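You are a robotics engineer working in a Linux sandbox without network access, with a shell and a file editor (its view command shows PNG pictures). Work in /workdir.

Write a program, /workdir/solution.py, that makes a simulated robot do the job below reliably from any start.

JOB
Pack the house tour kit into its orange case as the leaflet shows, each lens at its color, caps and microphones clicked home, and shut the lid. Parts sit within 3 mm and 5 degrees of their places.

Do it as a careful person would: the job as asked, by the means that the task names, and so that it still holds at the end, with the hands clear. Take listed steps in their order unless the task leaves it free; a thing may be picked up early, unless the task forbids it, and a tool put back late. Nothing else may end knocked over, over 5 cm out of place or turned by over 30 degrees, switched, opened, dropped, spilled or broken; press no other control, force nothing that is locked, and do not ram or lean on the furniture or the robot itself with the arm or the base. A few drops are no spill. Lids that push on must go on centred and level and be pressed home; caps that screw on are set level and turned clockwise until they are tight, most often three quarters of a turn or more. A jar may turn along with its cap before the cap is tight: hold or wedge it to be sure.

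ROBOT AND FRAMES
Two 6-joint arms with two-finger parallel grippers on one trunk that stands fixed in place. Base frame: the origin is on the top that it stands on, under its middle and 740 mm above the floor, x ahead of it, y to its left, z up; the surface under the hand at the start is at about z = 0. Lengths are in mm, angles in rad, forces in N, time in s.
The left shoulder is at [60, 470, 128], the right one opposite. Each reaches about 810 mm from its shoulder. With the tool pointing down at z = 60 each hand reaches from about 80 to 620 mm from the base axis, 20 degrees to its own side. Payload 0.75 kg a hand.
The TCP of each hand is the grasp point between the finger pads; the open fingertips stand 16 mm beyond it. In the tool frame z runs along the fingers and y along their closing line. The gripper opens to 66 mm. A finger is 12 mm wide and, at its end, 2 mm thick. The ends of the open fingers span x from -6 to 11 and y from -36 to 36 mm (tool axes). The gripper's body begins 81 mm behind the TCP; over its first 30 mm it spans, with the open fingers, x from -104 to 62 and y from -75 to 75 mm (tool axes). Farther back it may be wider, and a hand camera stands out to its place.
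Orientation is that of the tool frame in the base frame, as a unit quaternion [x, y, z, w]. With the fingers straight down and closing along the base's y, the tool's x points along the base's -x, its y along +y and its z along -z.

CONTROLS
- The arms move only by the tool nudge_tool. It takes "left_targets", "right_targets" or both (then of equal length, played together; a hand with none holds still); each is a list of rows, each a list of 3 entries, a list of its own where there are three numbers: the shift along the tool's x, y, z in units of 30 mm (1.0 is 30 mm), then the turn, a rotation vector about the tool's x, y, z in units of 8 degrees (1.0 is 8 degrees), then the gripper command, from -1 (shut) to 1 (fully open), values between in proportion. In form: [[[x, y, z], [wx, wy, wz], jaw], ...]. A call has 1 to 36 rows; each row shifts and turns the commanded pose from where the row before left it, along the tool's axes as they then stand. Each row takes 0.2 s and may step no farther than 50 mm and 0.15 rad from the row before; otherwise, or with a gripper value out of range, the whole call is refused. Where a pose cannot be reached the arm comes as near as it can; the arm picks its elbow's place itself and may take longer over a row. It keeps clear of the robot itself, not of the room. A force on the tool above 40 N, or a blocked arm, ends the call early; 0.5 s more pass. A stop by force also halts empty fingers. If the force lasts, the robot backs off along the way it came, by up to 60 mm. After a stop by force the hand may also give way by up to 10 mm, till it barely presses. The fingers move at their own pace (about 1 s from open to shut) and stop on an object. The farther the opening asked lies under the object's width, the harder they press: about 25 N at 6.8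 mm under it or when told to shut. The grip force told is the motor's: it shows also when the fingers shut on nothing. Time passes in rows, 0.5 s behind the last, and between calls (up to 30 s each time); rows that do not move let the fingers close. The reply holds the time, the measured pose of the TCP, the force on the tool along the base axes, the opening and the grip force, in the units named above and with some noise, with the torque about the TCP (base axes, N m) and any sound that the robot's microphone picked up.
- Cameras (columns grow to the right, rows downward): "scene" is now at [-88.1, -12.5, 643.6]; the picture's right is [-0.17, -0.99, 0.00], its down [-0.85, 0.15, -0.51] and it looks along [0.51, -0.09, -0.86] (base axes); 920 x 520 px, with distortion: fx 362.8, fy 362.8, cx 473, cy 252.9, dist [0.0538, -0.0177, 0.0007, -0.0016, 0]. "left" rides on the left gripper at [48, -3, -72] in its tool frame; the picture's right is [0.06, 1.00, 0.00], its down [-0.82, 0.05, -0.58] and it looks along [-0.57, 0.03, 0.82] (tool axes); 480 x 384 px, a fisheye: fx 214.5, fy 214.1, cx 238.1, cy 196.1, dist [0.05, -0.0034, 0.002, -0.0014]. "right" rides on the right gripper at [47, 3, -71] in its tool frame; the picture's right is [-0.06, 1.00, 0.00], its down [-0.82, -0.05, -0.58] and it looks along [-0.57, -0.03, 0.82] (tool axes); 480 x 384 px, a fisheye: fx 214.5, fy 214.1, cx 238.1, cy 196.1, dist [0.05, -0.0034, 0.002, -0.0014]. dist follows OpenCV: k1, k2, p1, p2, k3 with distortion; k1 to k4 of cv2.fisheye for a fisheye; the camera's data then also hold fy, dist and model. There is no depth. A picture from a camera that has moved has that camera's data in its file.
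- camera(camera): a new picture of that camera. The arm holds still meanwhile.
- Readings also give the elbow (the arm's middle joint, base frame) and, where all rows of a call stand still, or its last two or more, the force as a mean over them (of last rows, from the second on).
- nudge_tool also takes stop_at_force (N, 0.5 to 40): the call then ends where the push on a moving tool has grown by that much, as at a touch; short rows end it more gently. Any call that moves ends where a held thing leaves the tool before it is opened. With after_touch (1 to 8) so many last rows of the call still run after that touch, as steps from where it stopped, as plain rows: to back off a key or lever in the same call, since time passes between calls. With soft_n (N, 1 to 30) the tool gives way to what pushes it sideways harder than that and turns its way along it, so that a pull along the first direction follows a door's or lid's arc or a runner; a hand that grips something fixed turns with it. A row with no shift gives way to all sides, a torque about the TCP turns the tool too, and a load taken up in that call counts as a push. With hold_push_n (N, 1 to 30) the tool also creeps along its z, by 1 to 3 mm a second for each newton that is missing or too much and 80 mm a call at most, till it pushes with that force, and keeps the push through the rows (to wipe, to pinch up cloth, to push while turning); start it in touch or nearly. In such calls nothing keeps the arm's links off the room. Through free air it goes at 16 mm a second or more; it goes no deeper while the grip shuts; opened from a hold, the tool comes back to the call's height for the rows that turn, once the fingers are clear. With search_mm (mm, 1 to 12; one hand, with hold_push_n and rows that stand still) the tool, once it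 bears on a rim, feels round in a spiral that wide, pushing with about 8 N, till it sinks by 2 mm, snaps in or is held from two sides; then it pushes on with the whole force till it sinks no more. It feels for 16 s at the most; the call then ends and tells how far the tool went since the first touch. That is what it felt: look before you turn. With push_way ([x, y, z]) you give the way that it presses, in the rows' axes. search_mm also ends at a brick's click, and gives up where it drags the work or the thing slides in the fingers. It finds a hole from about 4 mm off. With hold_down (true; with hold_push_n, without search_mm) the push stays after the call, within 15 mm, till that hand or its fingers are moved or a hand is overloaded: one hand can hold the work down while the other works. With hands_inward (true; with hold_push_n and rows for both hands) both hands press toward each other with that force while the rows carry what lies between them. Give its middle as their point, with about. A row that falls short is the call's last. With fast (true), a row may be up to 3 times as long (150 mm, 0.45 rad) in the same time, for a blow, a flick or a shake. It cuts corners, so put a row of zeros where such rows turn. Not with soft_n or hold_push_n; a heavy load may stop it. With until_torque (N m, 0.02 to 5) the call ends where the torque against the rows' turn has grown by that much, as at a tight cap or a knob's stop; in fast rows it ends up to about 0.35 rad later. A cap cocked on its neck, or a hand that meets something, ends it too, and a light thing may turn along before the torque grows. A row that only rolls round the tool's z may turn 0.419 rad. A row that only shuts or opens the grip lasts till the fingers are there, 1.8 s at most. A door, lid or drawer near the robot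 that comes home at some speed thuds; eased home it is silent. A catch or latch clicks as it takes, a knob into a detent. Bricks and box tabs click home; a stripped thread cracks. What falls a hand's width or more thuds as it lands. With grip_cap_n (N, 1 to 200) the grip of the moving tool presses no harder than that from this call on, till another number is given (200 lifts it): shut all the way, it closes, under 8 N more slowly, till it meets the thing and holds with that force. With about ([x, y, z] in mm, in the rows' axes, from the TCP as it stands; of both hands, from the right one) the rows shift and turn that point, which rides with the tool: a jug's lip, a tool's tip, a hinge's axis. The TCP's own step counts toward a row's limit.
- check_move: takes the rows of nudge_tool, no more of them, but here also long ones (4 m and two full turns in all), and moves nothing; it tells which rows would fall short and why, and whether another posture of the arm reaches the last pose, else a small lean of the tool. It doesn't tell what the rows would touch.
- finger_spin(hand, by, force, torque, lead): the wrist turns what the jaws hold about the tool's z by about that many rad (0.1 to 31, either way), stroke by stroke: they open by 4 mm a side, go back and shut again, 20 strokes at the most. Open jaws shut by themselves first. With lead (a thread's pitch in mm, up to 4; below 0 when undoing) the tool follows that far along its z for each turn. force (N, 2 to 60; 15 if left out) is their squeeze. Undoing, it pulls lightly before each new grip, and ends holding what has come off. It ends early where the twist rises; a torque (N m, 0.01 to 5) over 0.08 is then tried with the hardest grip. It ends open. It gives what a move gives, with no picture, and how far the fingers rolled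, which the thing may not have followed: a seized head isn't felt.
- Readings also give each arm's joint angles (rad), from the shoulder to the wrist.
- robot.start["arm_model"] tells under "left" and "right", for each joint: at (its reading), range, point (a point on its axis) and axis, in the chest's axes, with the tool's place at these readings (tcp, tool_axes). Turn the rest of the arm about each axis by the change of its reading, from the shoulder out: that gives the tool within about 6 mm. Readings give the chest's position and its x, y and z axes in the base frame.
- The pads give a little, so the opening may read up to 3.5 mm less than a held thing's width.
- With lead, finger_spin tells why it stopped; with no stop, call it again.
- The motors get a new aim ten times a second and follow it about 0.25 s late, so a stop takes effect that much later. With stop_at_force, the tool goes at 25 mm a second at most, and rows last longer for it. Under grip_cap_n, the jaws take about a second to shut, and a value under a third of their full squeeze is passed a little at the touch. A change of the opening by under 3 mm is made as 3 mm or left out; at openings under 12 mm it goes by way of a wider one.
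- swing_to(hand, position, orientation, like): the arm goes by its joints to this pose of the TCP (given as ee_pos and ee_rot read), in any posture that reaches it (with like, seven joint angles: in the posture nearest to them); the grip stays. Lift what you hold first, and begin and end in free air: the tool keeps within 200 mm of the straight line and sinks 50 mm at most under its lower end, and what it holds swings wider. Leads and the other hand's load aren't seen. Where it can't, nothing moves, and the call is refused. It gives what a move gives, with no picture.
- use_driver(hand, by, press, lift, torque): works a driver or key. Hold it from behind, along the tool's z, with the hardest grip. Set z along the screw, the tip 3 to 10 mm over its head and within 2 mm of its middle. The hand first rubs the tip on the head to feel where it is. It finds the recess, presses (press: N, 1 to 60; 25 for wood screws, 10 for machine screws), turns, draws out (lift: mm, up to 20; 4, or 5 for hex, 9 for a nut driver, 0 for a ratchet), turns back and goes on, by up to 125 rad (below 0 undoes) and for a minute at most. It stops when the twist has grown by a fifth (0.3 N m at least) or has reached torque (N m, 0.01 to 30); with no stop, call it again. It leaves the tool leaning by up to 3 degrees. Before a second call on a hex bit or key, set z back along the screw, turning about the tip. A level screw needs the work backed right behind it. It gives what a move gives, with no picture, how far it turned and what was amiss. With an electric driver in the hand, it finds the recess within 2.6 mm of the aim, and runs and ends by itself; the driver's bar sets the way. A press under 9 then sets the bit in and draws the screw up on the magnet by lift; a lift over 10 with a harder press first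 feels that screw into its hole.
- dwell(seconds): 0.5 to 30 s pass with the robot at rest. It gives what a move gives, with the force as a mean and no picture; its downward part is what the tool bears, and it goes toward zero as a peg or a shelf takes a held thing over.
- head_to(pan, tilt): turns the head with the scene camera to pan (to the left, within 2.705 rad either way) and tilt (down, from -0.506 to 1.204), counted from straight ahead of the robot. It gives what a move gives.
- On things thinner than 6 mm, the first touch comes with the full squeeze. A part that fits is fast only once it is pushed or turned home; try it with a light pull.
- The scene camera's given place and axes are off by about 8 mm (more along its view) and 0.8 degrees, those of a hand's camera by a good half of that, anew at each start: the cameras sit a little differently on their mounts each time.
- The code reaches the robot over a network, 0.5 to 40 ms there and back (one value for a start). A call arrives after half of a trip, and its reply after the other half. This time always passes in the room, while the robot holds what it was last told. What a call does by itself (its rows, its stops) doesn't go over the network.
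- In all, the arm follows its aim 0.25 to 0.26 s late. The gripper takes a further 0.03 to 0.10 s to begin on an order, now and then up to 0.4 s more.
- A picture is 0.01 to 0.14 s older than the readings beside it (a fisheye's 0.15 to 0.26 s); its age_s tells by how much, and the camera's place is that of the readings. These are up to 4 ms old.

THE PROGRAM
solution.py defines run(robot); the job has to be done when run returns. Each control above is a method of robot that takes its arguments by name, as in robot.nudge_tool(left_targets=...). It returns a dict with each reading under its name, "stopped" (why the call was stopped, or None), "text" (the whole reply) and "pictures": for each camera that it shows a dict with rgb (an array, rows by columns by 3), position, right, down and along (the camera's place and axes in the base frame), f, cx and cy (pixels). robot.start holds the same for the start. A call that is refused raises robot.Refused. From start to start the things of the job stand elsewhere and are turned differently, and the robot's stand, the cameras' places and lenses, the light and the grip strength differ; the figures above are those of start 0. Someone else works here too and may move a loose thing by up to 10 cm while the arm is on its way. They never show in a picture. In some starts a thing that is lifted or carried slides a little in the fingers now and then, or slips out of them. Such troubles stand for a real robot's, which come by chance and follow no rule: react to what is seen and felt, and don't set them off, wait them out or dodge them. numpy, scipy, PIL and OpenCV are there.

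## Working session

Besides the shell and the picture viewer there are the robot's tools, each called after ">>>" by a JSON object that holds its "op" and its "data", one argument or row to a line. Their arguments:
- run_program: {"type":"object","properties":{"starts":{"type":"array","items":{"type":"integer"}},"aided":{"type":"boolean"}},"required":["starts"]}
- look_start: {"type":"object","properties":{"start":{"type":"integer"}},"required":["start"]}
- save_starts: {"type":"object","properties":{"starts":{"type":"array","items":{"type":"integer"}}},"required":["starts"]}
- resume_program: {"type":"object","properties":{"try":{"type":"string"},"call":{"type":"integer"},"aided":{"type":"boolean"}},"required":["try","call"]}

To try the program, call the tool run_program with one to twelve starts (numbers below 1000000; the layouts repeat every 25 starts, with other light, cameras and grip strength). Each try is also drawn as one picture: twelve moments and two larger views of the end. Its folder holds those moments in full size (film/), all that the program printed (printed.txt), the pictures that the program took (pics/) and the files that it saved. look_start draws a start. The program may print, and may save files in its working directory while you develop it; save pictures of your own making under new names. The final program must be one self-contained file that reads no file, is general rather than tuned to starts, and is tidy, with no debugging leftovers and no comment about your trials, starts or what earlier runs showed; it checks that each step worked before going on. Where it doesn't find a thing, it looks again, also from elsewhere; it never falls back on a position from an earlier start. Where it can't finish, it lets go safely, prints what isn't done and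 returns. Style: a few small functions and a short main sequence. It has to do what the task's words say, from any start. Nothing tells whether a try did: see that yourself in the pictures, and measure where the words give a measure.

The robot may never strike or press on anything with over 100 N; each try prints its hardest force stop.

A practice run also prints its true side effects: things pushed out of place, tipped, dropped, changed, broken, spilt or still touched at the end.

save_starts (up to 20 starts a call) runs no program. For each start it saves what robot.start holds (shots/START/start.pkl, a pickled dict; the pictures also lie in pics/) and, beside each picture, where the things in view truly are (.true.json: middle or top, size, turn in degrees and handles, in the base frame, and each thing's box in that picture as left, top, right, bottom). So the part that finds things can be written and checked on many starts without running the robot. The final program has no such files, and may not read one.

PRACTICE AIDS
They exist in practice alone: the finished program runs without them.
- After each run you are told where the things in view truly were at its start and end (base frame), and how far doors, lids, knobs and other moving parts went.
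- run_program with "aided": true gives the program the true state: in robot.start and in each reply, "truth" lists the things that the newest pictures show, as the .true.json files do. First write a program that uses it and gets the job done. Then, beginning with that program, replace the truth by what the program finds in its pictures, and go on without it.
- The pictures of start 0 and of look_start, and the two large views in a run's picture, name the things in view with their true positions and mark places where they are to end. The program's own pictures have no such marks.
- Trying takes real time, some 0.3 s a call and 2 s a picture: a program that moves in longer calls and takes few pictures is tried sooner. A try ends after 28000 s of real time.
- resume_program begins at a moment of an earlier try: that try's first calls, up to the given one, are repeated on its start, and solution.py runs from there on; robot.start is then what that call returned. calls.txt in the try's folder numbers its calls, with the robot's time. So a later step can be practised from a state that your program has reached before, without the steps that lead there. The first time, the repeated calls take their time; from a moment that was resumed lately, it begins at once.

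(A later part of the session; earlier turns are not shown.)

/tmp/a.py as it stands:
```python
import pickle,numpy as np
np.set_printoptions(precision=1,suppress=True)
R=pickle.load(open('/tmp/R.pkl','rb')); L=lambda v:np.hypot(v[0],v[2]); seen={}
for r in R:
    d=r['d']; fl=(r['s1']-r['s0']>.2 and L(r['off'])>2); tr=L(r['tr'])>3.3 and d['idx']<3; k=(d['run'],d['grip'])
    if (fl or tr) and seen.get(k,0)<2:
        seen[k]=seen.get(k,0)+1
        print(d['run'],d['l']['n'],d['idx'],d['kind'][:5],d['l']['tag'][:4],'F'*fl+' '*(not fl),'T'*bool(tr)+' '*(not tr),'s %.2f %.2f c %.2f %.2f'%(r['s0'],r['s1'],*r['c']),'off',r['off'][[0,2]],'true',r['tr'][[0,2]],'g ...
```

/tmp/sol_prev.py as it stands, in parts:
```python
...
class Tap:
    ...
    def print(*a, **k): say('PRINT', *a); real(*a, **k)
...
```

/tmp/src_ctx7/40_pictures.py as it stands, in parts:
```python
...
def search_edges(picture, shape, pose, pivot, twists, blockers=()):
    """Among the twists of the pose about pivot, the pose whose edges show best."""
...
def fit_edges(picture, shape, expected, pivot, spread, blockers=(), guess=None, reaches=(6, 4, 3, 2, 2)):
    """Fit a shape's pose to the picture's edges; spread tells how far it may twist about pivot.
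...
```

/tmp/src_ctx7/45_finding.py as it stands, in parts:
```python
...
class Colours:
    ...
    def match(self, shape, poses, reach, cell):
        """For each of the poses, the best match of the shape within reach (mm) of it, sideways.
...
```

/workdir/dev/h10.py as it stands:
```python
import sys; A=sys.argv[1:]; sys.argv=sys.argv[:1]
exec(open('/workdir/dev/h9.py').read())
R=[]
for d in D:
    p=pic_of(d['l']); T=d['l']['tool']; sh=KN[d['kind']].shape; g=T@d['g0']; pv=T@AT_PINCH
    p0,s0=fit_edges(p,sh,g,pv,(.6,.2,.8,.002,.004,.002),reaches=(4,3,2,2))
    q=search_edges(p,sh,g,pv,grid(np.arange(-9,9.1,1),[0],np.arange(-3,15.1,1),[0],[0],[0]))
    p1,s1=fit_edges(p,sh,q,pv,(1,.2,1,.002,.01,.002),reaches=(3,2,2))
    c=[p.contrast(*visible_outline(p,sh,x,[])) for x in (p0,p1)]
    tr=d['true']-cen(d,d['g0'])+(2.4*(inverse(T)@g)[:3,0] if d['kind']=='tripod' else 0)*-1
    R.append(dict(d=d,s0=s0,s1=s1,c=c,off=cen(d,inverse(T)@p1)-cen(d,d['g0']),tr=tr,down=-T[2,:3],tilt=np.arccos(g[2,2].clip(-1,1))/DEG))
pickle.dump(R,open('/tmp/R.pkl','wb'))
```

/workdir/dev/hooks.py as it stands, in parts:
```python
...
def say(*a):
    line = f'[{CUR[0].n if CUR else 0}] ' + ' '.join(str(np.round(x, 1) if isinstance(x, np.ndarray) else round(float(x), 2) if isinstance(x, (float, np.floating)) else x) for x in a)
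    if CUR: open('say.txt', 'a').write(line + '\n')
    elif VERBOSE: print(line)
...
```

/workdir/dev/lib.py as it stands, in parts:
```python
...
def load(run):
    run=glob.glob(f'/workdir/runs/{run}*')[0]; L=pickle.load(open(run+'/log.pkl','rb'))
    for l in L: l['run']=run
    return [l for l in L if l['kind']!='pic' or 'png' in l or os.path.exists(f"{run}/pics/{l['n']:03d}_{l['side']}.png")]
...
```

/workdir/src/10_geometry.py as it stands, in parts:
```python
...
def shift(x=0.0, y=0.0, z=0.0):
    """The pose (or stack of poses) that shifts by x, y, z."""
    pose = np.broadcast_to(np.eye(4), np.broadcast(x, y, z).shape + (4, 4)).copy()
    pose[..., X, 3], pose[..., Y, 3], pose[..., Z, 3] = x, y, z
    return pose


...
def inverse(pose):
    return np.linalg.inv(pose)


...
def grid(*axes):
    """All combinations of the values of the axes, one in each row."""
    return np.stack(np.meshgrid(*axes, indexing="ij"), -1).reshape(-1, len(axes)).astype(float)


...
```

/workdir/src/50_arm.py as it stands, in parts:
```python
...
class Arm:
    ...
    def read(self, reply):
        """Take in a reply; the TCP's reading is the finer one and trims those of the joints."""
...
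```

```bash
cd /workdir && sed -i "s/'F'\*fl+/'F'*bool(fl)+/" /tmp/a.py && python3 /tmp/a.py
```

```text
102 51 0 tripo take   T s 0.85 0.85 c 0.95 0.94 off [ 0.3 -2. ] true [-4.6 -1.1] g [-0.  1.] 0 0
102 122 0 light take   T s 0.84 0.97 c 0.93 0.93 off [-0.7 -1.3] true [ 3.9 -0. ] g [0. 1.] 0 0
102 181 0 batte take   T s 0.98 1.00 c 1.00 1.00 off [-0.7 -1. ] true [ 3.2 -2.1] g [0.5 0.9] 1 1
102 224 0 batte take   T s 1.00 1.00 c 1.00 1.00 off [ 1.7 -2.9] true [-2.5 -2.2] g [-0.5  0.9] 0 0
102 243 0 batte take   T s 0.99 0.97 c 0.97 0.98 off [-0.4 -1.7] true [ 4.5 -1. ] g [0.3 1. ] 1 1
102 397 0 cap take   T s 0.94 0.92 c 0.94 0.94 off [ 0.1 -0.8] true [-3.5  1. ] g [0. 1.] 1 1
102 431 0 cap take   T s 0.90 0.90 c 0.91 0.91 off [ 0.1 -3.5] true [-4.8 -0.8] g [0. 1.] 0 0
102 463 0 cap take   T s 1.00 1.00 c 0.94 0.94 off [ 0.3 -2.5] true [-3.3 -0.6] g [-0.2  1. ] 0 1
102 516 0 charg take   T s 0.85 0.85 c 0.94 0.94 off [ 1.3 -4.4] true [ 3.1 -1.4] g [0. 1.] 0 0
102 518 1 charg line   T s 0.92 0.92 c 0.98 0.98 off [ 1.3 -4.2] true [ 1.8 -3.4] g [-0.  1.] 1 1
103 59 0 tripo take   T s 0.69 0.70 c 0.92 0.92 off [ 0.4 -0.7] true [-5.1 -2.8] g [-0.3  1. ] 0 0
103 117 0 camer take   T s 0.82 0.82 c 0.94 0.94 off [-0.5  0.3] true [5.6 1.8] g [-0.5  0.9] 1 1
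103 198 0 light take   T s 0.79 0.81 c 0.77 0.77 off [-0.  -0.2] true [-4.8 -2.6] g [-0.  1.] 0 0
103 326 0 batte take   T s 0.92 0.90 c 0.96 0.97 off [ 0.1 -1.6] true [-4.   1.1] g [0.3 1. ] 1 0
103 368 0 blue  take   T s 0.67 0.69 c 0.80 0.80 off [ 0.4 -1. ] true [ 3.8 -1.3] g [0.3 1. ] 0 0
103 404 0 green take   T s 0.87 0.88 c 0.91 0.91 off [ 0.1 -1.6] true [ 7.2 -2.9] g [0.3 1. ] 0 0
103 406 1 green line   T s 0.85 0.89 c 0.91 0.91 off [ 0.  -1.6] true [ 1.  -3.5] g [0.3 1. ] 0 0
103 478 0 cap take   T s 0.97 0.97 c 0.92 0.93 off [-0.  -0.6] true [5.2 0.2] g [0. 1.] 0 0
103 510 0 cap take   T s 0.94 0.94 c 0.96 0.96 off [ 0.1 -1.1] true [-3.8 -2.7] g [-0.7  0.7] 2 1
103 579 0 charg take   T s 0.83 0.80 c 0.96 0.96 off [-0.  -0.5] true [-4.1  0.3] g [0.3 1. ] 1 0
103 612 0 micro take   T s 0.90 0.93 c 0.99 0.99 off [0.4 0.2] true [4.9 1.6] g [-0.3  1. ] 91 91
103 634 0 micro take   T s 0.96 0.94 c 0.99 0.96 off [-0.6 -0.5] true [-3.8  1.8] g [0.7 0.7] 90 90
104 376 19 blue  line F   s 0.39 0.63 c 0.88 1.00 off [-1.9 -1.5] true [ 0.2 -3.8] g [-0.4  0.9] 8 7
105 244 0 batte take   T s 0.73 0.75 c 1.00 0.95 off [-3.4  9.3] true [-2.7  2.9] g [-0.5  0.9] 3 0
105 903 3 micro line F   s 0.50 0.72 c 1.00 0.99 off [-0.3  6.1] true [0.4 0.4] g [-0.3  1. ] 1 0
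106 52 0 tripo take   T s 0.85 0.85 c 0.90 0.91 off [-0.6  0.9] true [ 3.8 -0.8] g [-0.  1.] 0 0
106 85 0 camer take   T s 0.87 0.87 c 0.96 0.97 off [-0.5 -0.1] true [-5.3 -1.3] g [0. 1.] 0 0
106 405 0 blue  take   T s 0.90 0.93 c 0.97 0.97 off [-0.3 -0.4] true [-8.  -0.9] g [0. 1.] 1 1
106 438 0 green take   T s 0.90 0.92 c 0.97 0.97 off [-0.7 -0.3] true [-9.4 -0.3] g [-0.  1.] 1 0
106 466 0 red l take   T s 0.74 0.67 c 0.95 0.99 off [-2.   0.9] true [-6.7 -2.6] g [-0.3  1. ] 0 0
106 505 0 cap take   T s 0.98 0.98 c 0.93 0.93 off [ 0.6 -0.3] true [-10.3   1.2] g [0. 1.] 0 1
106 539 0 cap take   T s 0.93 0.93 c 0.92 0.93 off [-0.6 -1.4] true [-7.5 -0.3] g [0. 1.] 1 1
106 568 0 cap take   T s 0.96 0.94 c 0.88 0.88 off [-0.1 -0.8] true [-9.4  0.1] g [-0.  1.] 0 0
106 600 0 charg take   T s 0.86 0.87 c 1.00 1.00 off [ 0.  -0.9] true [-6.8  0.4] g [0. 1.] 0 0
106 659 0 micro take   T s 0.99 0.98 c 0.97 0.97 off [0.2 0.5] true [-4.6 -0.6] g [0. 1.] 1 0
106 736 0 micro take   T s 0.96 0.96 c 0.96 0.96 off [-0.9  0.6] true [-4.6 -1.5] g [-0.  1.] 0 0
107 52 0 tripo take   T s 0.95 0.93 c 0.88 0.88 off [-0.7  2. ] true [ 3.9 -1.8] g [0. 1.] 0 0
107 324 1 blue  line   T s 0.69 0.77 c 1.00 1.00 off [ 1.2 -2.1] true [ 1.8 -4.1] g [-0.3  1. ] 1 1
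107 326 2 blue  line   T s 0.64 0.76 c 0.98 0.94 off [-0.2 -1.3] true [ 1.6 -3.5] g [-0.2  1. ] 3 3
107 355 0 green take   T s 0.87 0.94 c 0.98 0.98 off [-0.1 -1.3] true [-3.7 -0.5] g [-0.  1.] 0 0
107 388 1 red l line   T s 0.71 0.76 c 1.00 0.99 off [-0.4 -0.7] true [ 2.1 -3.5] g [-0.2  1. ] 2 2
107 390 2 red l line   T s 0.64 0.74 c 1.00 0.98 off [ 0. -1.] true [ 1.6 -3.8] g [-0.2  1. ] 2 3
107 422 0 cap take   T s 0.88 0.88 c 0.88 0.88 off [-0.4  0.3] true [-5.2  0.9] g [0. 1.] 1 1
107 454 0 cap take   T s 0.89 0.87 c 0.92 0.92 off [ 0.7 -0. ] true [-3.3 -0.1] g [0. 1.] 1 1
107 485 0 cap take   T s 0.92 0.92 c 0.92 0.92 off [-0.6  1.3] true [-4.4 -0. ] g [0. 1.] 1 1
110 50 0 tripo take   T s 0.80 0.78 c 0.90 0.91 off [-0.9  0.1] true [ 4.4 -0.8] g [0. 1.] 0 0
110 140 0 light take   T s 0.84 0.89 c 0.88 0.88 off [ 0.1 -1. ] true [ 5.8 -1.2] g [0. 1.] 0 0
110 172 0 batte take   T s 0.98 0.98 c 0.97 0.97 off [-0.5 -1.8] true [ 2.5 -2.1] g [0.3 1. ] 1 0
110 366 0 cap take   T s 0.98 0.98 c 0.95 0.95 off [-0.3 -1.2] true [-3.8 -1. ] g [0. 1.] 1 1
110 395 0 cap take   T s 1.00 1.00 c 0.94 0.94 off [ 0.  -0.7] true [-4.   0.2] g [0. 1.] 1 1
110 426 0 cap take   T s 0.94 0.94 c 0.88 0.89 off [-0.4 -2.2] true [-3.4 -1.2] g [0. 1.] 0 0
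110 468 0 charg take   T s 0.82 0.77 c 0.95 0.93 off [-1.  -1.4] true [ 2.7 -2.4] g [0.7 0.7] 0 180
110 542 0 micro take   T s 0.82 0.90 c 0.96 0.96 off [-0.5 -0.8] true [2.6 2.3] g [-0.5  0.9] 89 89
110 564 0 micro take   T s 0.98 0.89 c 0.90 0.90 off [-1.9  6.2] true [ 4.4 -0.5] g [0. 1.] 0 0
111 127 0 light take   T s 0.77 0.77 c 0.91 0.91 off [-0.3  0.1] true [ 2.9 -2.3] g [0.3 1. ] 0 0
111 193 5 batte line F   s 0.56 0.77 c 0.87 0.87 off [-2.6  0.3] true [ 0.3 -1. ] g [0.8 0.6] 9 9
111 249 1 batte line   T s 0.86 0.98 c 0.80 0.98 off [1.5 4.5] true [1.9 3.8] g [0.5 0.9] 4 1
111 251 2 batte line   T s 0.79 0.98 c 0.77 0.98 off [1.6 4.3] true [2.  3.9] g [0.5 0.9] 4 1
111 288 0 blue  take   T s 0.88 0.92 c 0.96 0.96 off [-1.  -0.1] true [-3.8 -1.2] g [-0.  1.] 0 0
111 393 0 cap take   T s 0.92 0.92 c 0.89 0.89 off [-0.2  0.3] true [-4.5  0.5] g [0. 1.] 0 0
112 420 0 batte take   T s 0.91 0.89 c 1.00 1.00 off [-0.8 -0.3] true [-2.3  2.9] g [0.9 0.5] 1 1
112 560 0 green take   T s 0.79 0.76 c 0.96 0.96 off [-0.7  0.4] true [ 4.1 -0.8] g [-0.3  1. ] 0 1
112 595 0 red l take   T s 0.74 0.74 c 0.95 0.95 off [-0.7  0.9] true [3.6 1.5] g [-0.5  0.9] 0 0
113 52 0 tripo take   T s 0.87 0.87 c 0.89 0.89 off [ 0.  -0.8] true [-3.5 -1.5] g [-0.  1.] 0 0
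113 150 0 camer take   T s 0.91 0.92 c 0.94 0.90 off [-0.1  0.4] true [3.2 1.9] g [-0.7  0.7] 90 90
113 152 1 camer put_   T s 0.82 0.86 c 0.99 0.99 off [0.6 1.8] true [-3.3  2.2] g [0.7 0.7] 4 1
113 173 1 camer line   T s 0.72 0.82 c 0.99 0.98 off [-1.   5.6] true [-1.3  4.3] g [-0.  1.] 2 0
113 175 2 camer line   T s 0.73 0.77 c 0.98 0.98 off [-1.   5.6] true [-0.9  3.8] g [0. 1.] 0 2
113 369 0 green take   T s 0.78 0.80 c 1.00 1.00 off [-1.1  1.1] true [4.2 0. ] g [-0.3  1. ] 1 1
113 437 0 cap take   T s 1.00 1.00 c 0.99 0.99 off [-0.2 -0.9] true [4.4 1.1] g [-0.2  1. ] 1 1
113 467 0 cap take   T s 1.00 1.00 c 1.00 1.00 off [ 0.1 -0.4] true [4.4 1.7] g [-0.3  1. ] 0 1
113 499 0 cap take   T s 1.00 1.00 c 0.99 0.99 off [ 0.4 -0.9] true [3.6 0.9] g [-0.3  1. ] 0 0
113 598 0 micro take   T s 1.00 1.00 c 1.00 1.00 off [-1.2  1.5] true [3.3 2.1] g [-0.5  0.9] 90 90
113 705 20 micro line F   s 0.61 0.83 c 0.78 0.87 off [ 0.3 -3.7] true [ 1.1 -1.3] g [0.8 0.6] 18 5
113 767 0 micro take   T s 0.77 0.70 c 0.92 0.93 off [-1.8  2.6] true [-4.   2.5] g [0.7 0.7] 90 90
113 769 1 micro put_   T s 0.89 0.81 c 0.86 0.96 off [-1.6  2.4] true [3. 3.] g [-0.7  0.7] 1 0
113 788 0 micro take   T s 1.00 0.98 c 0.91 0.83 off [-0.4  0.9] true [-3.  -1.9] g [-0.3  1. ] 1 0
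113 815 6 micro line F   s 0.74 0.97 c 1.00 1.00 off [-2.6 12.1] true [ 1.7 -0.6] g [-0.4  0.9] 11 7
113 966 3 micro line F   s 0.61 0.84 c 0.75 0.89 off [ 7.6 16.6] true [0.8 0.2] g [-0.3  1. ] 1 0
113 996 0 micro take F   s 0.60 0.81 c 0.66 0.95 off [-2.9  0.4] true [-1.1 -2.2] g [-0.7  0.7] 90 90
113 998 1 micro put_ F T s 0.53 0.94 c 0.67 0.98 off [-2.5 -0.7] true [-5.3 -0.3] g [0.7 0.7] 1 0
113 1017 0 micro take   T s 0.98 0.98 c 0.95 0.94 off [-0.   1.2] true [ 3.4 -1.4] g [0.3 1. ] 0 1
113 1019 1 micro line   T s 0.84 0.97 c 0.85 0.98 off [1.2 1.9] true [1.5 4.7] g [0.2 1. ] 1 0
```

```bash
cd /workdir && cat > dev/o1.py <<'E'
import re,glob,sys,numpy as np
num=lambda s:[float(x) for x in re.findall(r'-?\d+\.?\d*',s)]
def offers(pat):
    for r in sorted(glob.glob(f'/workdir/runs/{pat}*')):
        kind=None; cur=None
        for line in open(r+'/say.txt'):
            m=re.match(r'\[(\d+)\] *(.*)',line)
            if not m: continue
            n,s=int(m.group(1)),m.group(2)
            if s.startswith('MOVE'): kind=s.split()[1]; cur=None
            if s.startswith('OFFER'):
                cur=dict(run=r[-3:],n=n,kind=kind,offer=num(s.split(')')[0]),rel=num(s.split('[')[1].split(']')[0]),T=num(s.split('T',1)[1]) if 'T ' in s else None,F=[],F2=[],res=None); yield cur
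            elif cur and s.startswith('sink'):
                v=num(s.split(']')[0]); f=num(s.split(']')[1])[0]; cur['F' if cur['res'] is None else 'F2'].append((v[3],f))
            elif cur and s.startswith(('IN','MISSED','BOTTOM')):
                cur['res']=(cur['res'] or '')+s[0]; cur[s[0]]=num(s.split(' T ',1)[1]) if ' T ' in s else None
                if s[0]=='B': cur['left']=s.split()[1:3]
                if s[0]!='I': cur=None
if __name__=='__main__':
    O=list(offers(sys.argv[1])); import collections
    good=[o for o in O if o['T'] and o['T'][4]<=3 and o['offer']==[0,0]]
    print(collections.Counter((o['kind'],o['res']) for o in good))
    for k in ('tripod','camera','light','battery','blue','cap','charger','microphone'):
        for o in [o for o in good if o['kind']==k][:int(sys.argv[2])]+[o for o in good if o['kind']==k and o['res']!='IB'][:4]:
            e=o.get('I') or o.get('M')
            print(o['run'],o['n'],k[:4],o['res'],o['T'][:2],' '.join(f'{f:.0f}' for z,f in o['F']),'|',e and (e[2],e[4]),'|',' '.join(f'{f:.0f}' for z,f in o['F2']),o.get('left'),o.get('B') and o['B'][2])
E
python3 dev/o1.py 022 7
```

```text
Counter({('cap', 'IB'): 35, ('battery', 'IB'): 18, ('microphone', 'IB'): 13, ('green', 'IB'): 12, ('red', 'IB'): 12, ('tripod', 'IB'): 11, ('microphone', 'M'): 11, ('light', 'IB'): 10, ('charger', 'IB'): 10, ('camera', 'IB'): 9, ('blue', 'IB'): 9, ('battery', 'M'): 4, ('light', 'M'): 3, ('tripod', 'M'): 2, ('camera', 'M'): 1, ('cap', 'M'): 1, ('charger', 'M'): 1})
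101 55 trip IB [2.4, 0.1] 0 1 1 0 -0 | (9.0, 0.0) | -0 1 2 ['0.5', 'False'] 0.0
102 58 trip IB [3.0, 0.1] 0 1 1 1 0 | (9.0, 0.0) | 1 0 7 ['-0.1', 'False'] 0.0
103 90 trip IB [1.8, -0.8] -0 0 0 -0 -0 | (8.0, 0.0) | -0 -1 3 ['0.4', 'False'] 0.0
104 57 trip IB [1.8, 0.4] 1 -0 0 1 1 | (9.0, 0.0) | 0 0 3 ['-0.1', 'False'] 0.0
105 84 trip IB [3.2, -0.3] 0 0 0 0 0 | (9.0, 0.0) | 1 1 1 ['0.2', 'False'] 0.0
106 57 trip IB [1.7, 0.0] -2 -1 -1 -1 -1 | (8.0, 0.0) | -1 -2 -0 ['-0.1', 'False'] 0.0
107 57 trip IB [3.5, 0.0] -1 -1 -1 -1 | (9.0, 1.0) | -2 0 2 ['-0.6', 'False'] 0.0
110 55 trip M [3.3, -0.7] -1 3 9 | (14.0, 0.0) |  None None
110 68 trip M [3.3, -0.7] 0 2 8 | (14.0, 1.0) |  None None
101 87 came IB [-0.3, 0.2] 0 0 -0 0 | (21.0, 0.0) | -0 -1 2 1 1 1 ['0.6', 'False'] 2.0
102 91 came IB [0.0, 0.8] -1 -1 -1 -1 -0 | (20.0, 0.0) | -1 -2 0 0 -0 2 ['-1.1', 'False'] 0.0
103 123 came IB [-0.9, 0.6] 1 -0 0 4 5 1 | (16.0, 1.0) | 1 0 2 0 3 3 5 8 8 8 ['3.3', 'False'] 0.0
105 118 came IB [0.5, 0.5] 2 0 1 0 | (20.0, 0.0) | 0 0 1 2 0 1 ['0.7', 'False'] 1.0
106 92 came IB [0.0, -0.5] -0 -1 -1 -0 | (20.0, 0.0) | -1 -1 -0 -0 -0 -0 ['0.4', 'False'] 1.0
107 92 came IB [-0.1, 0.9] 1 2 2 1 1 | (19.0, 0.0) | 2 2 1 2 -0 5 ['0.1', 'False'] 0.0
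108 91 came M [-0.8, 1.1] 0 1 8 | (25.0, 1.0) |  None None
108 91 came M [-0.8, 1.1] 0 1 8 | (25.0, 1.0) |  None None
101 125 ligh M [-1.7, -0.7] 1 2 10 | (25.0, 0.0) |  None None
101 133 ligh IB [-0.7, 0.3] 2 1 3 1 1 | (20.0, 0.0) | 0 1 2 1 ['-0.6', 'False'] 7.0
102 150 ligh IB [0.8, -0.3] 1 1 1 0 1 | (21.0, 0.0) | 1 1 -0 1 0 0 ['-1.5', 'False'] 1.0
103 231 ligh M [0.9, 0.1] -0 -1 -2 -0 3 7 | (26.0, 1.0) |  None None
103 243 ligh M [-0.2, 0.9] 0 -0 -1 -0 0 6 8 | (26.0, 1.0) |  None None
104 165 ligh IB [1.7, -0.0] 2 1 2 1 1 | (21.0, 1.0) | 2 0 1 1 2 2 ['-0.2', 'False'] 1.0
105 152 ligh IB [0.5, 0.5] 1 0 1 1 | (20.0, 1.0) | 1 0 0 2 1 0 ['0.1', 'False'] 0.0
101 125 ligh M [-1.7, -0.7] 1 2 10 | (25.0, 0.0) |  None None
103 231 ligh M [0.9, 0.1] -0 -1 -2 -0 3 7 | (26.0, 1.0) |  None None
103 243 ligh M [-0.2, 0.9] 0 -0 -1 -0 0 6 8 | (26.0, 1.0) |  None None
101 171 batt IB [0.1, 0.7] 0 0 0 | (17.0, 1.0) | -0 1 -0 1 -0 -1 1 1 0 1 ['0.8', 'False'] 0.0
101 214 batt IB [0.1, 0.9] 0 -0 1 1 -0 1 | (17.0, 0.0) | -1 -1 -0 -0 -0 -1 ['0.6', 'False'] 1.0
102 188 batt IB [0.7, -0.1] 2 2 1 1 2 2 | (17.0, 0.0) | 2 2 2 1 3 6 6 9 11 ['1.2', 'False'] 0.0
102 253 batt M [0.7, 0.8] 0 0 -0 3 11 | (23.0, 1.0) |  None None
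102 266 batt IB [0.1, -0.4] 2 2 0 0 | (18.0, 1.0) | 2 1 1 2 1 4 6 11 ['0.5', 'False'] 0.0
103 298 batt IB [0.7, -0.0] 0 0 -1 -0 -1 | (19.0, 0.0) | 0 -0 0 0 0 ['0.1', 'False'] 0.0
103 334 batt IB [-0.6, 0.4] 1 1 2 1 0 | (17.0, 0.0) | 1 0 -0 -0 1 4 8 10 ['0.8', 'False'] 0.0
102 253 batt M [0.7, 0.8] 0 0 -0 3 11 | (23.0, 1.0) |  None None
107 213 batt M [-0.9, 0.8] 0 -0 0 1 6 6 4 7 | (24.0, 1.0) |  None None
107 232 batt M [-0.9, -0.2] 2 1 9 | (24.0, 1.0) |  None None
111 174 batt M [0.6, 0.5] 1 0 1 0 -0 | (18.0, 0.0) |  None None
101 251 blue IB [-0.7, 0.7] -1 -1 0 1 | (13.0, 1.0) | 0 -0 1 ['0.2', 'False'] 1.0
102 303 blue IB [0.5, -0.7] 0 -0 -0 -1 -1 | (11.0, 1.0) | 0 0 1 2 ['-0.7', 'False'] 0.0
103 377 blue IB [0.5, 1.2] -0 -0 -0 1 -0 | (12.0, 0.0) | -0 0 0 -1 ['-1.1', 'False'] 0.0
105 328 blue IB [0.6, -0.8] -0 -1 0 -0 -1 | (11.0, 1.0) | -0 0 -0 ['-0.0', 'False'] 1.0
106 411 blue IB [-1.0, 0.0] 0 -1 -1 1 | (12.0, 1.0) | -1 0 1 -0 ['-0.4', 'False'] 0.0
108 239 blue IB [0.8, -1.0] 0 -1 -1 0 -0 | (13.0, 1.0) | 1 -0 -1 -1 ['0.7', 'False'] 1.0
111 295 blue IB [-0.6, -0.6] 1 2 1 2 1 | (13.0, 1.0) | 0 1 2 ['0.7', 'False'] 2.0
101 359 cap IB [-0.8, -0.3] -1 -1 -0 -0 | (2.0, 0.0) | 6 7 14 ['0.7', 'True'] 0.0
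101 391 cap IB [0.3, 0.7] 1 0 1 3 6 | (1.0, 1.0) | 13 ['0.9', 'True'] 0.0
101 423 cap IB [-0.7, -0.2] 0 -0 0 0 -0 | (2.0, 0.0) | 6 12 ['0.0', 'True'] 0.0
102 406 cap IB [0.1, 0.3] 0 2 3 1 3 4 5 | (-1.0, 4.0) | 13 ['0.2', 'True'] -1.0
102 439 cap IB [0.5, 1.1] -0 0 0 2 | (1.0, 0.0) | 9 13 ['0.9', 'True'] 0.0
102 470 cap IB [-0.7, 0.4] -0 1 -1 -1 2 | (1.0, 1.0) | 6 12 ['-0.2', 'True'] 0.0
103 486 cap IB [-0.3, -0.0] -1 -0 0 0 | (2.0, 0.0) | 9 13 ['0.0', 'True'] 0.0
108 351 cap M [-0.5, 0.9] 1 2 8 | (8.0, 0.0) |  None None
102 522 char IB [0.7, 0.6] -0 1 -1 -0 | (9.0, 0.0) | 1 1 9 12 ['2.4', 'False'] 2.0
103 585 char IB [0.4, 1.1] -1 -1 -2 -0 -2 | (9.0, 1.0) | 0 -1 -1 ['0.7', 'False'] 0.0
105 534 char IB [-0.4, 0.5] 0 1 1 0 0 0 | (7.0, 0.0) | 0 1 2 4 9 ['1.9', 'False'] 0.0
106 607 char IB [0.0, 1.0] -1 -1 -0 -1 -1 | (8.0, 0.0) | -1 -0 5 ['0.5', 'False'] 0.0
107 528 char IB [0.2, -0.5] 0 1 2 1 2 | (8.0, 0.0) | 1 0 6 ['0.7', 'False'] 0.0
108 460 char IB [0.3, 1.4] -0 1 0 0 0 | (7.0, 0.0) | 0 1 5 10 ['1.6', 'False'] 1.0
110 505 char IB [1.4, -0.4] 0 1 -0 1 1 | (8.0, 1.0) | 1 4 9 ['3.3', 'False'] 3.0
113 536 char M [0.7, -0.0] -1 -0 10 | (14.0, 1.0) |  None None
103 656 micr IB [0.6, 13.2] -1 0 -0 2 6 | (14.0, 2.0) | 9 9 11 14 16 17 18 ['5.8', 'False'] 14.0
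103 719 micr IB [0.6, 4.5] -1 1 2 4 5 9 | (14.0, 1.0) | 12 13 14 16 17 20 ['7.3', 'False'] 14.0
105 612 micr M [0.1, 1.1] -1 2 4 -1 0 | (7.0, 1.0) |  None None
105 676 micr M [0.1, 1.1] 0 1 1 1 | (9.0, 1.0) |  None None
105 839 micr IB [-0.5, 2.4] -0 1 4 1 -0 | (8.0, 0.0) | 0 0 6 9 13 ['1.8', 'True'] 0.0
105 897 micr IB [1.4, 0.3] 1 -0 2 0 1 | (6.0, 1.0) | 0 6 12 16 ['-3.0', 'True'] 0.0
106 668 micr M [-0.5, 1.0] 2 4 2 1 1 | (7.0, 1.0) |  None None
105 612 micr M [0.1, 1.1] -1 2 4 -1 0 | (7.0, 1.0) |  None None
105 676 micr M [0.1, 1.1] 0 1 1 1 | (9.0, 1.0) |  None None
106 668 micr M [-0.5, 1.0] 2 4 2 1 1 | (7.0, 1.0) |  None None
107 713 micr M [0.7, 0.2] 1 0 6 | (13.0, 1.0) |  None None
```

```bash
cd /workdir && python3 - <<'E'
s=open('dev/h10.py').read()
s=s.replace("q=search_edges(p,sh,g,pv,grid(np.arange(-9,9.1,1),[0],np.arange(-3,15.1,1),[0],[0],[0]))","F=(.6,.2,.8,.002,.004,.002); dn=np.array([-T[2,0],0,-T[2,2]])\n    p1,s1=max((fit_edges(p,sh,pv@shift(*dn*k)@inverse(pv)@g,pv,F,reaches=(4,3,2,2)) for k in (4,8)),key=lambda m:m[1])").replace("    p1,s1=fit_edges(p,sh,q,pv,(1,.2,1,.002,.01,.002),reaches=(3,2,2))\n","")
open('dev/h10.py','w').write(s)
E
python3 dev/h10.py; cat > /tmp/a.py <<'E'
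import pickle,numpy as np
np.set_printoptions(precision=1,suppress=True)
R=pickle.load(open('/tmp/R.pkl','rb')); L=lambda v:np.hypot(v[0],v[2]); seen={}
for r in R:
    d=r['d']; fl=(r['s1']-r['s0']>.08 and L(r['off'])>2.5); tr=r['tr']@r['down']>3 and d['idx']<3 and d['bycase']; k=(d['run'],d['grip'])
    if (fl or tr) and seen.get(k,0)<3:
        seen[k]=seen.get(k,0)+1
        print(d['run'],d['l']['n'],d['idx'],d['kind'][:5],d['l']['tag'][:4],'F'*bool(fl)+' '*(not fl),'T'*bool(tr)+' '*(not tr),'s %.2f %.2f c %.2f %.2f'%(r['s0'],r['s1'],*r['c']),'off',r['off'][[0,2]],'true',r['tr'][[0,2]],'g',r['down'][[0,2]],d['tilt'],round(r['tilt']))
E
python3 /tmp/a.py
```

```text
101 245 0 blue  take F   s 0.35 0.44 c 0.92 0.85 off [-0.7  7.5] true [ 0.1 -2.3] g [-0.  1.] 0 0
101 256 3 blue  line F   s 0.26 0.42 c 0.80 0.80 off [0.1 4.5] true [-0.3 -2.3] g [0. 1.] 1 1
103 636 1 micro line F   s 0.74 0.86 c 0.77 0.88 off [-6.3  7.2] true [ 0.3 -1.2] g [-0.7  0.7] 1 1
103 638 2 micro line F   s 0.64 0.82 c 0.85 0.89 off [-2.6  2. ] true [ 0.1 -2.1] g [-0.7  0.7] 0 1
103 649 4 micro line F   s 0.75 0.93 c 0.85 0.87 off [-5.   3.5] true [ 0.3 -1.4] g [-0.6  0.8] 6 5
104 161 2 light line F   s 0.57 0.74 c 0.82 0.74 off [0.1 6.5] true [ 0.  -1.5] g [0.3 1. ] 1 0
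104 207 3 batte line F   s 0.69 0.79 c 0.99 0.87 off [-3.3  5.2] true [-1.1 -1.5] g [-0.5  0.9] 1 1
105 265 0 batte take F   s 0.73 0.92 c 1.00 0.95 off [-1.6  2.2] true [ 0.8 -2.4] g [-0.5  0.9] 90 90
105 903 3 micro line F   s 0.50 0.59 c 1.00 0.99 off [-0.5  6.7] true [0.4 0.4] g [-0.3  1. ] 1 0
106 636 1 micro put_ F   s 0.84 0.94 c 0.92 0.91 off [-2.9  3.7] true [ 2.6 -0.4] g [-0.5  0.9] 14 15
106 708 1 micro put_ F   s 0.84 0.94 c 0.86 0.81 off [-3.5  4.2] true [1.8 0.5] g [-0.7  0.7] 2 1
107 435 3 cap line F   s 0.52 0.64 c 0.79 0.79 off [-1.   8.8] true [-0.5  0.2] g [-0.  1.] 1 1
107 707 0 micro take F   s 0.76 0.97 c 0.89 0.86 off [-2.  7.] true [ 1.  -0.5] g [-0.  1.] 0 0
107 738 7 micro line F   s 0.62 0.93 c 0.82 0.73 off [-2.5  8.1] true [-0.3 -1.9] g [-0.2  1. ] 11 11
107 779 0 micro take F   s 0.81 0.99 c 0.93 0.90 off [-1.9  7.3] true [1.4 0.2] g [0. 1.] 0 1
110 174 1 batte line F   s 0.69 0.81 c 0.97 0.87 off [-1.3  3.5] true [ 0.1 -2.7] g [0.2 1. ] 1 1
110 337 2 red l line F   s 0.34 0.42 c 0.82 0.73 off [1.6 7.5] true [-1.3 -1.3] g [0.3 1. ] 1 1
111 193 5 batte line F   s 0.56 0.66 c 0.87 0.75 off [4.8 4.3] true [ 0.3 -1. ] g [0.8 0.6] 9 9
111 249 1 batte line F T s 0.86 0.98 c 0.80 0.98 off [1.7 4.2] true [1.9 3.8] g [0.5 0.9] 4 1
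111 251 2 batte line F T s 0.79 0.98 c 0.77 0.98 off [1.8 4.1] true [2.  3.9] g [0.5 0.9] 4 1
111 517 1 micro put_ F   s 0.85 0.95 c 1.00 1.00 off [-1.7  2.4] true [-1.7  0.1] g [-0.3  1. ] 88 88
111 571 3 micro line F   s 0.73 0.93 c 0.81 0.81 off [-2.2  5.5] true [ 0.9 -1.6] g [-0.  1.] 0 0
112 445 2 batte line F   s 0.79 0.89 c 0.97 0.92 off [-0.1  2.6] true [ 1.1 -1.1] g [0.3 0.9] 4 4
112 644 3 cap line F   s 0.44 0.61 c 0.74 0.73 off [-0.8  6.6] true [ 0.4 -1.5] g [-0.  1.] 2 2
113 173 1 camer line   T s 0.72 0.70 c 0.99 0.99 off [-0.9  5.2] true [-1.3  4.3] g [-0.  1.] 2 0
113 175 2 camer line   T s 0.73 0.73 c 0.98 0.98 off [-0.9  5. ] true [-0.9  3.8] g [0. 1.] 0 2
113 702 19 micro line F   s 0.39 0.59 c 0.96 0.80 off [3.7 1.4] true [ 0.2 -0.6] g [0.8 0.6] 19 6
113 717 21 micro line F   s 0.50 0.64 c 0.74 0.75 off [3.7 1.7] true [ 0.2 -0.2] g [0.8 0.6] 17 4
113 815 6 micro line F   s 0.74 1.00 c 1.00 1.00 off [-1.3  7.2] true [ 1.7 -0.6] g [-0.4  0.9] 11 7
113 824 7 micro line F   s 0.74 1.00 c 0.90 0.91 off [-1.   6.8] true [ 1.8 -0.7] g [-0.4  0.9] 11 7
113 829 8 micro line F   s 0.74 1.00 c 0.99 1.00 off [-1.2  7.2] true [ 1.  -0.4] g [-0.4  0.9] 11 7
113 966 3 micro line F   s 0.61 0.78 c 0.75 0.76 off [-2.1  8.8] true [0.8 0.2] g [-0.3  1. ] 1 0
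113 996 0 micro take F   s 0.60 0.88 c 0.66 0.94 off [-2.8 -0. ] true [-1.1 -2.2] g [-0.7  0.7] 90 90
113 1019 1 micro line F T s 0.84 0.92 c 0.85 0.92 off [0.8 4.4] true [1.5 4.7] g [0.2 1. ] 1 0
113 1021 2 micro line F T s 0.68 0.93 c 0.75 0.86 off [1.1 4.6] true [0.7 4.7] g [0.3 1. ] 1 0
```

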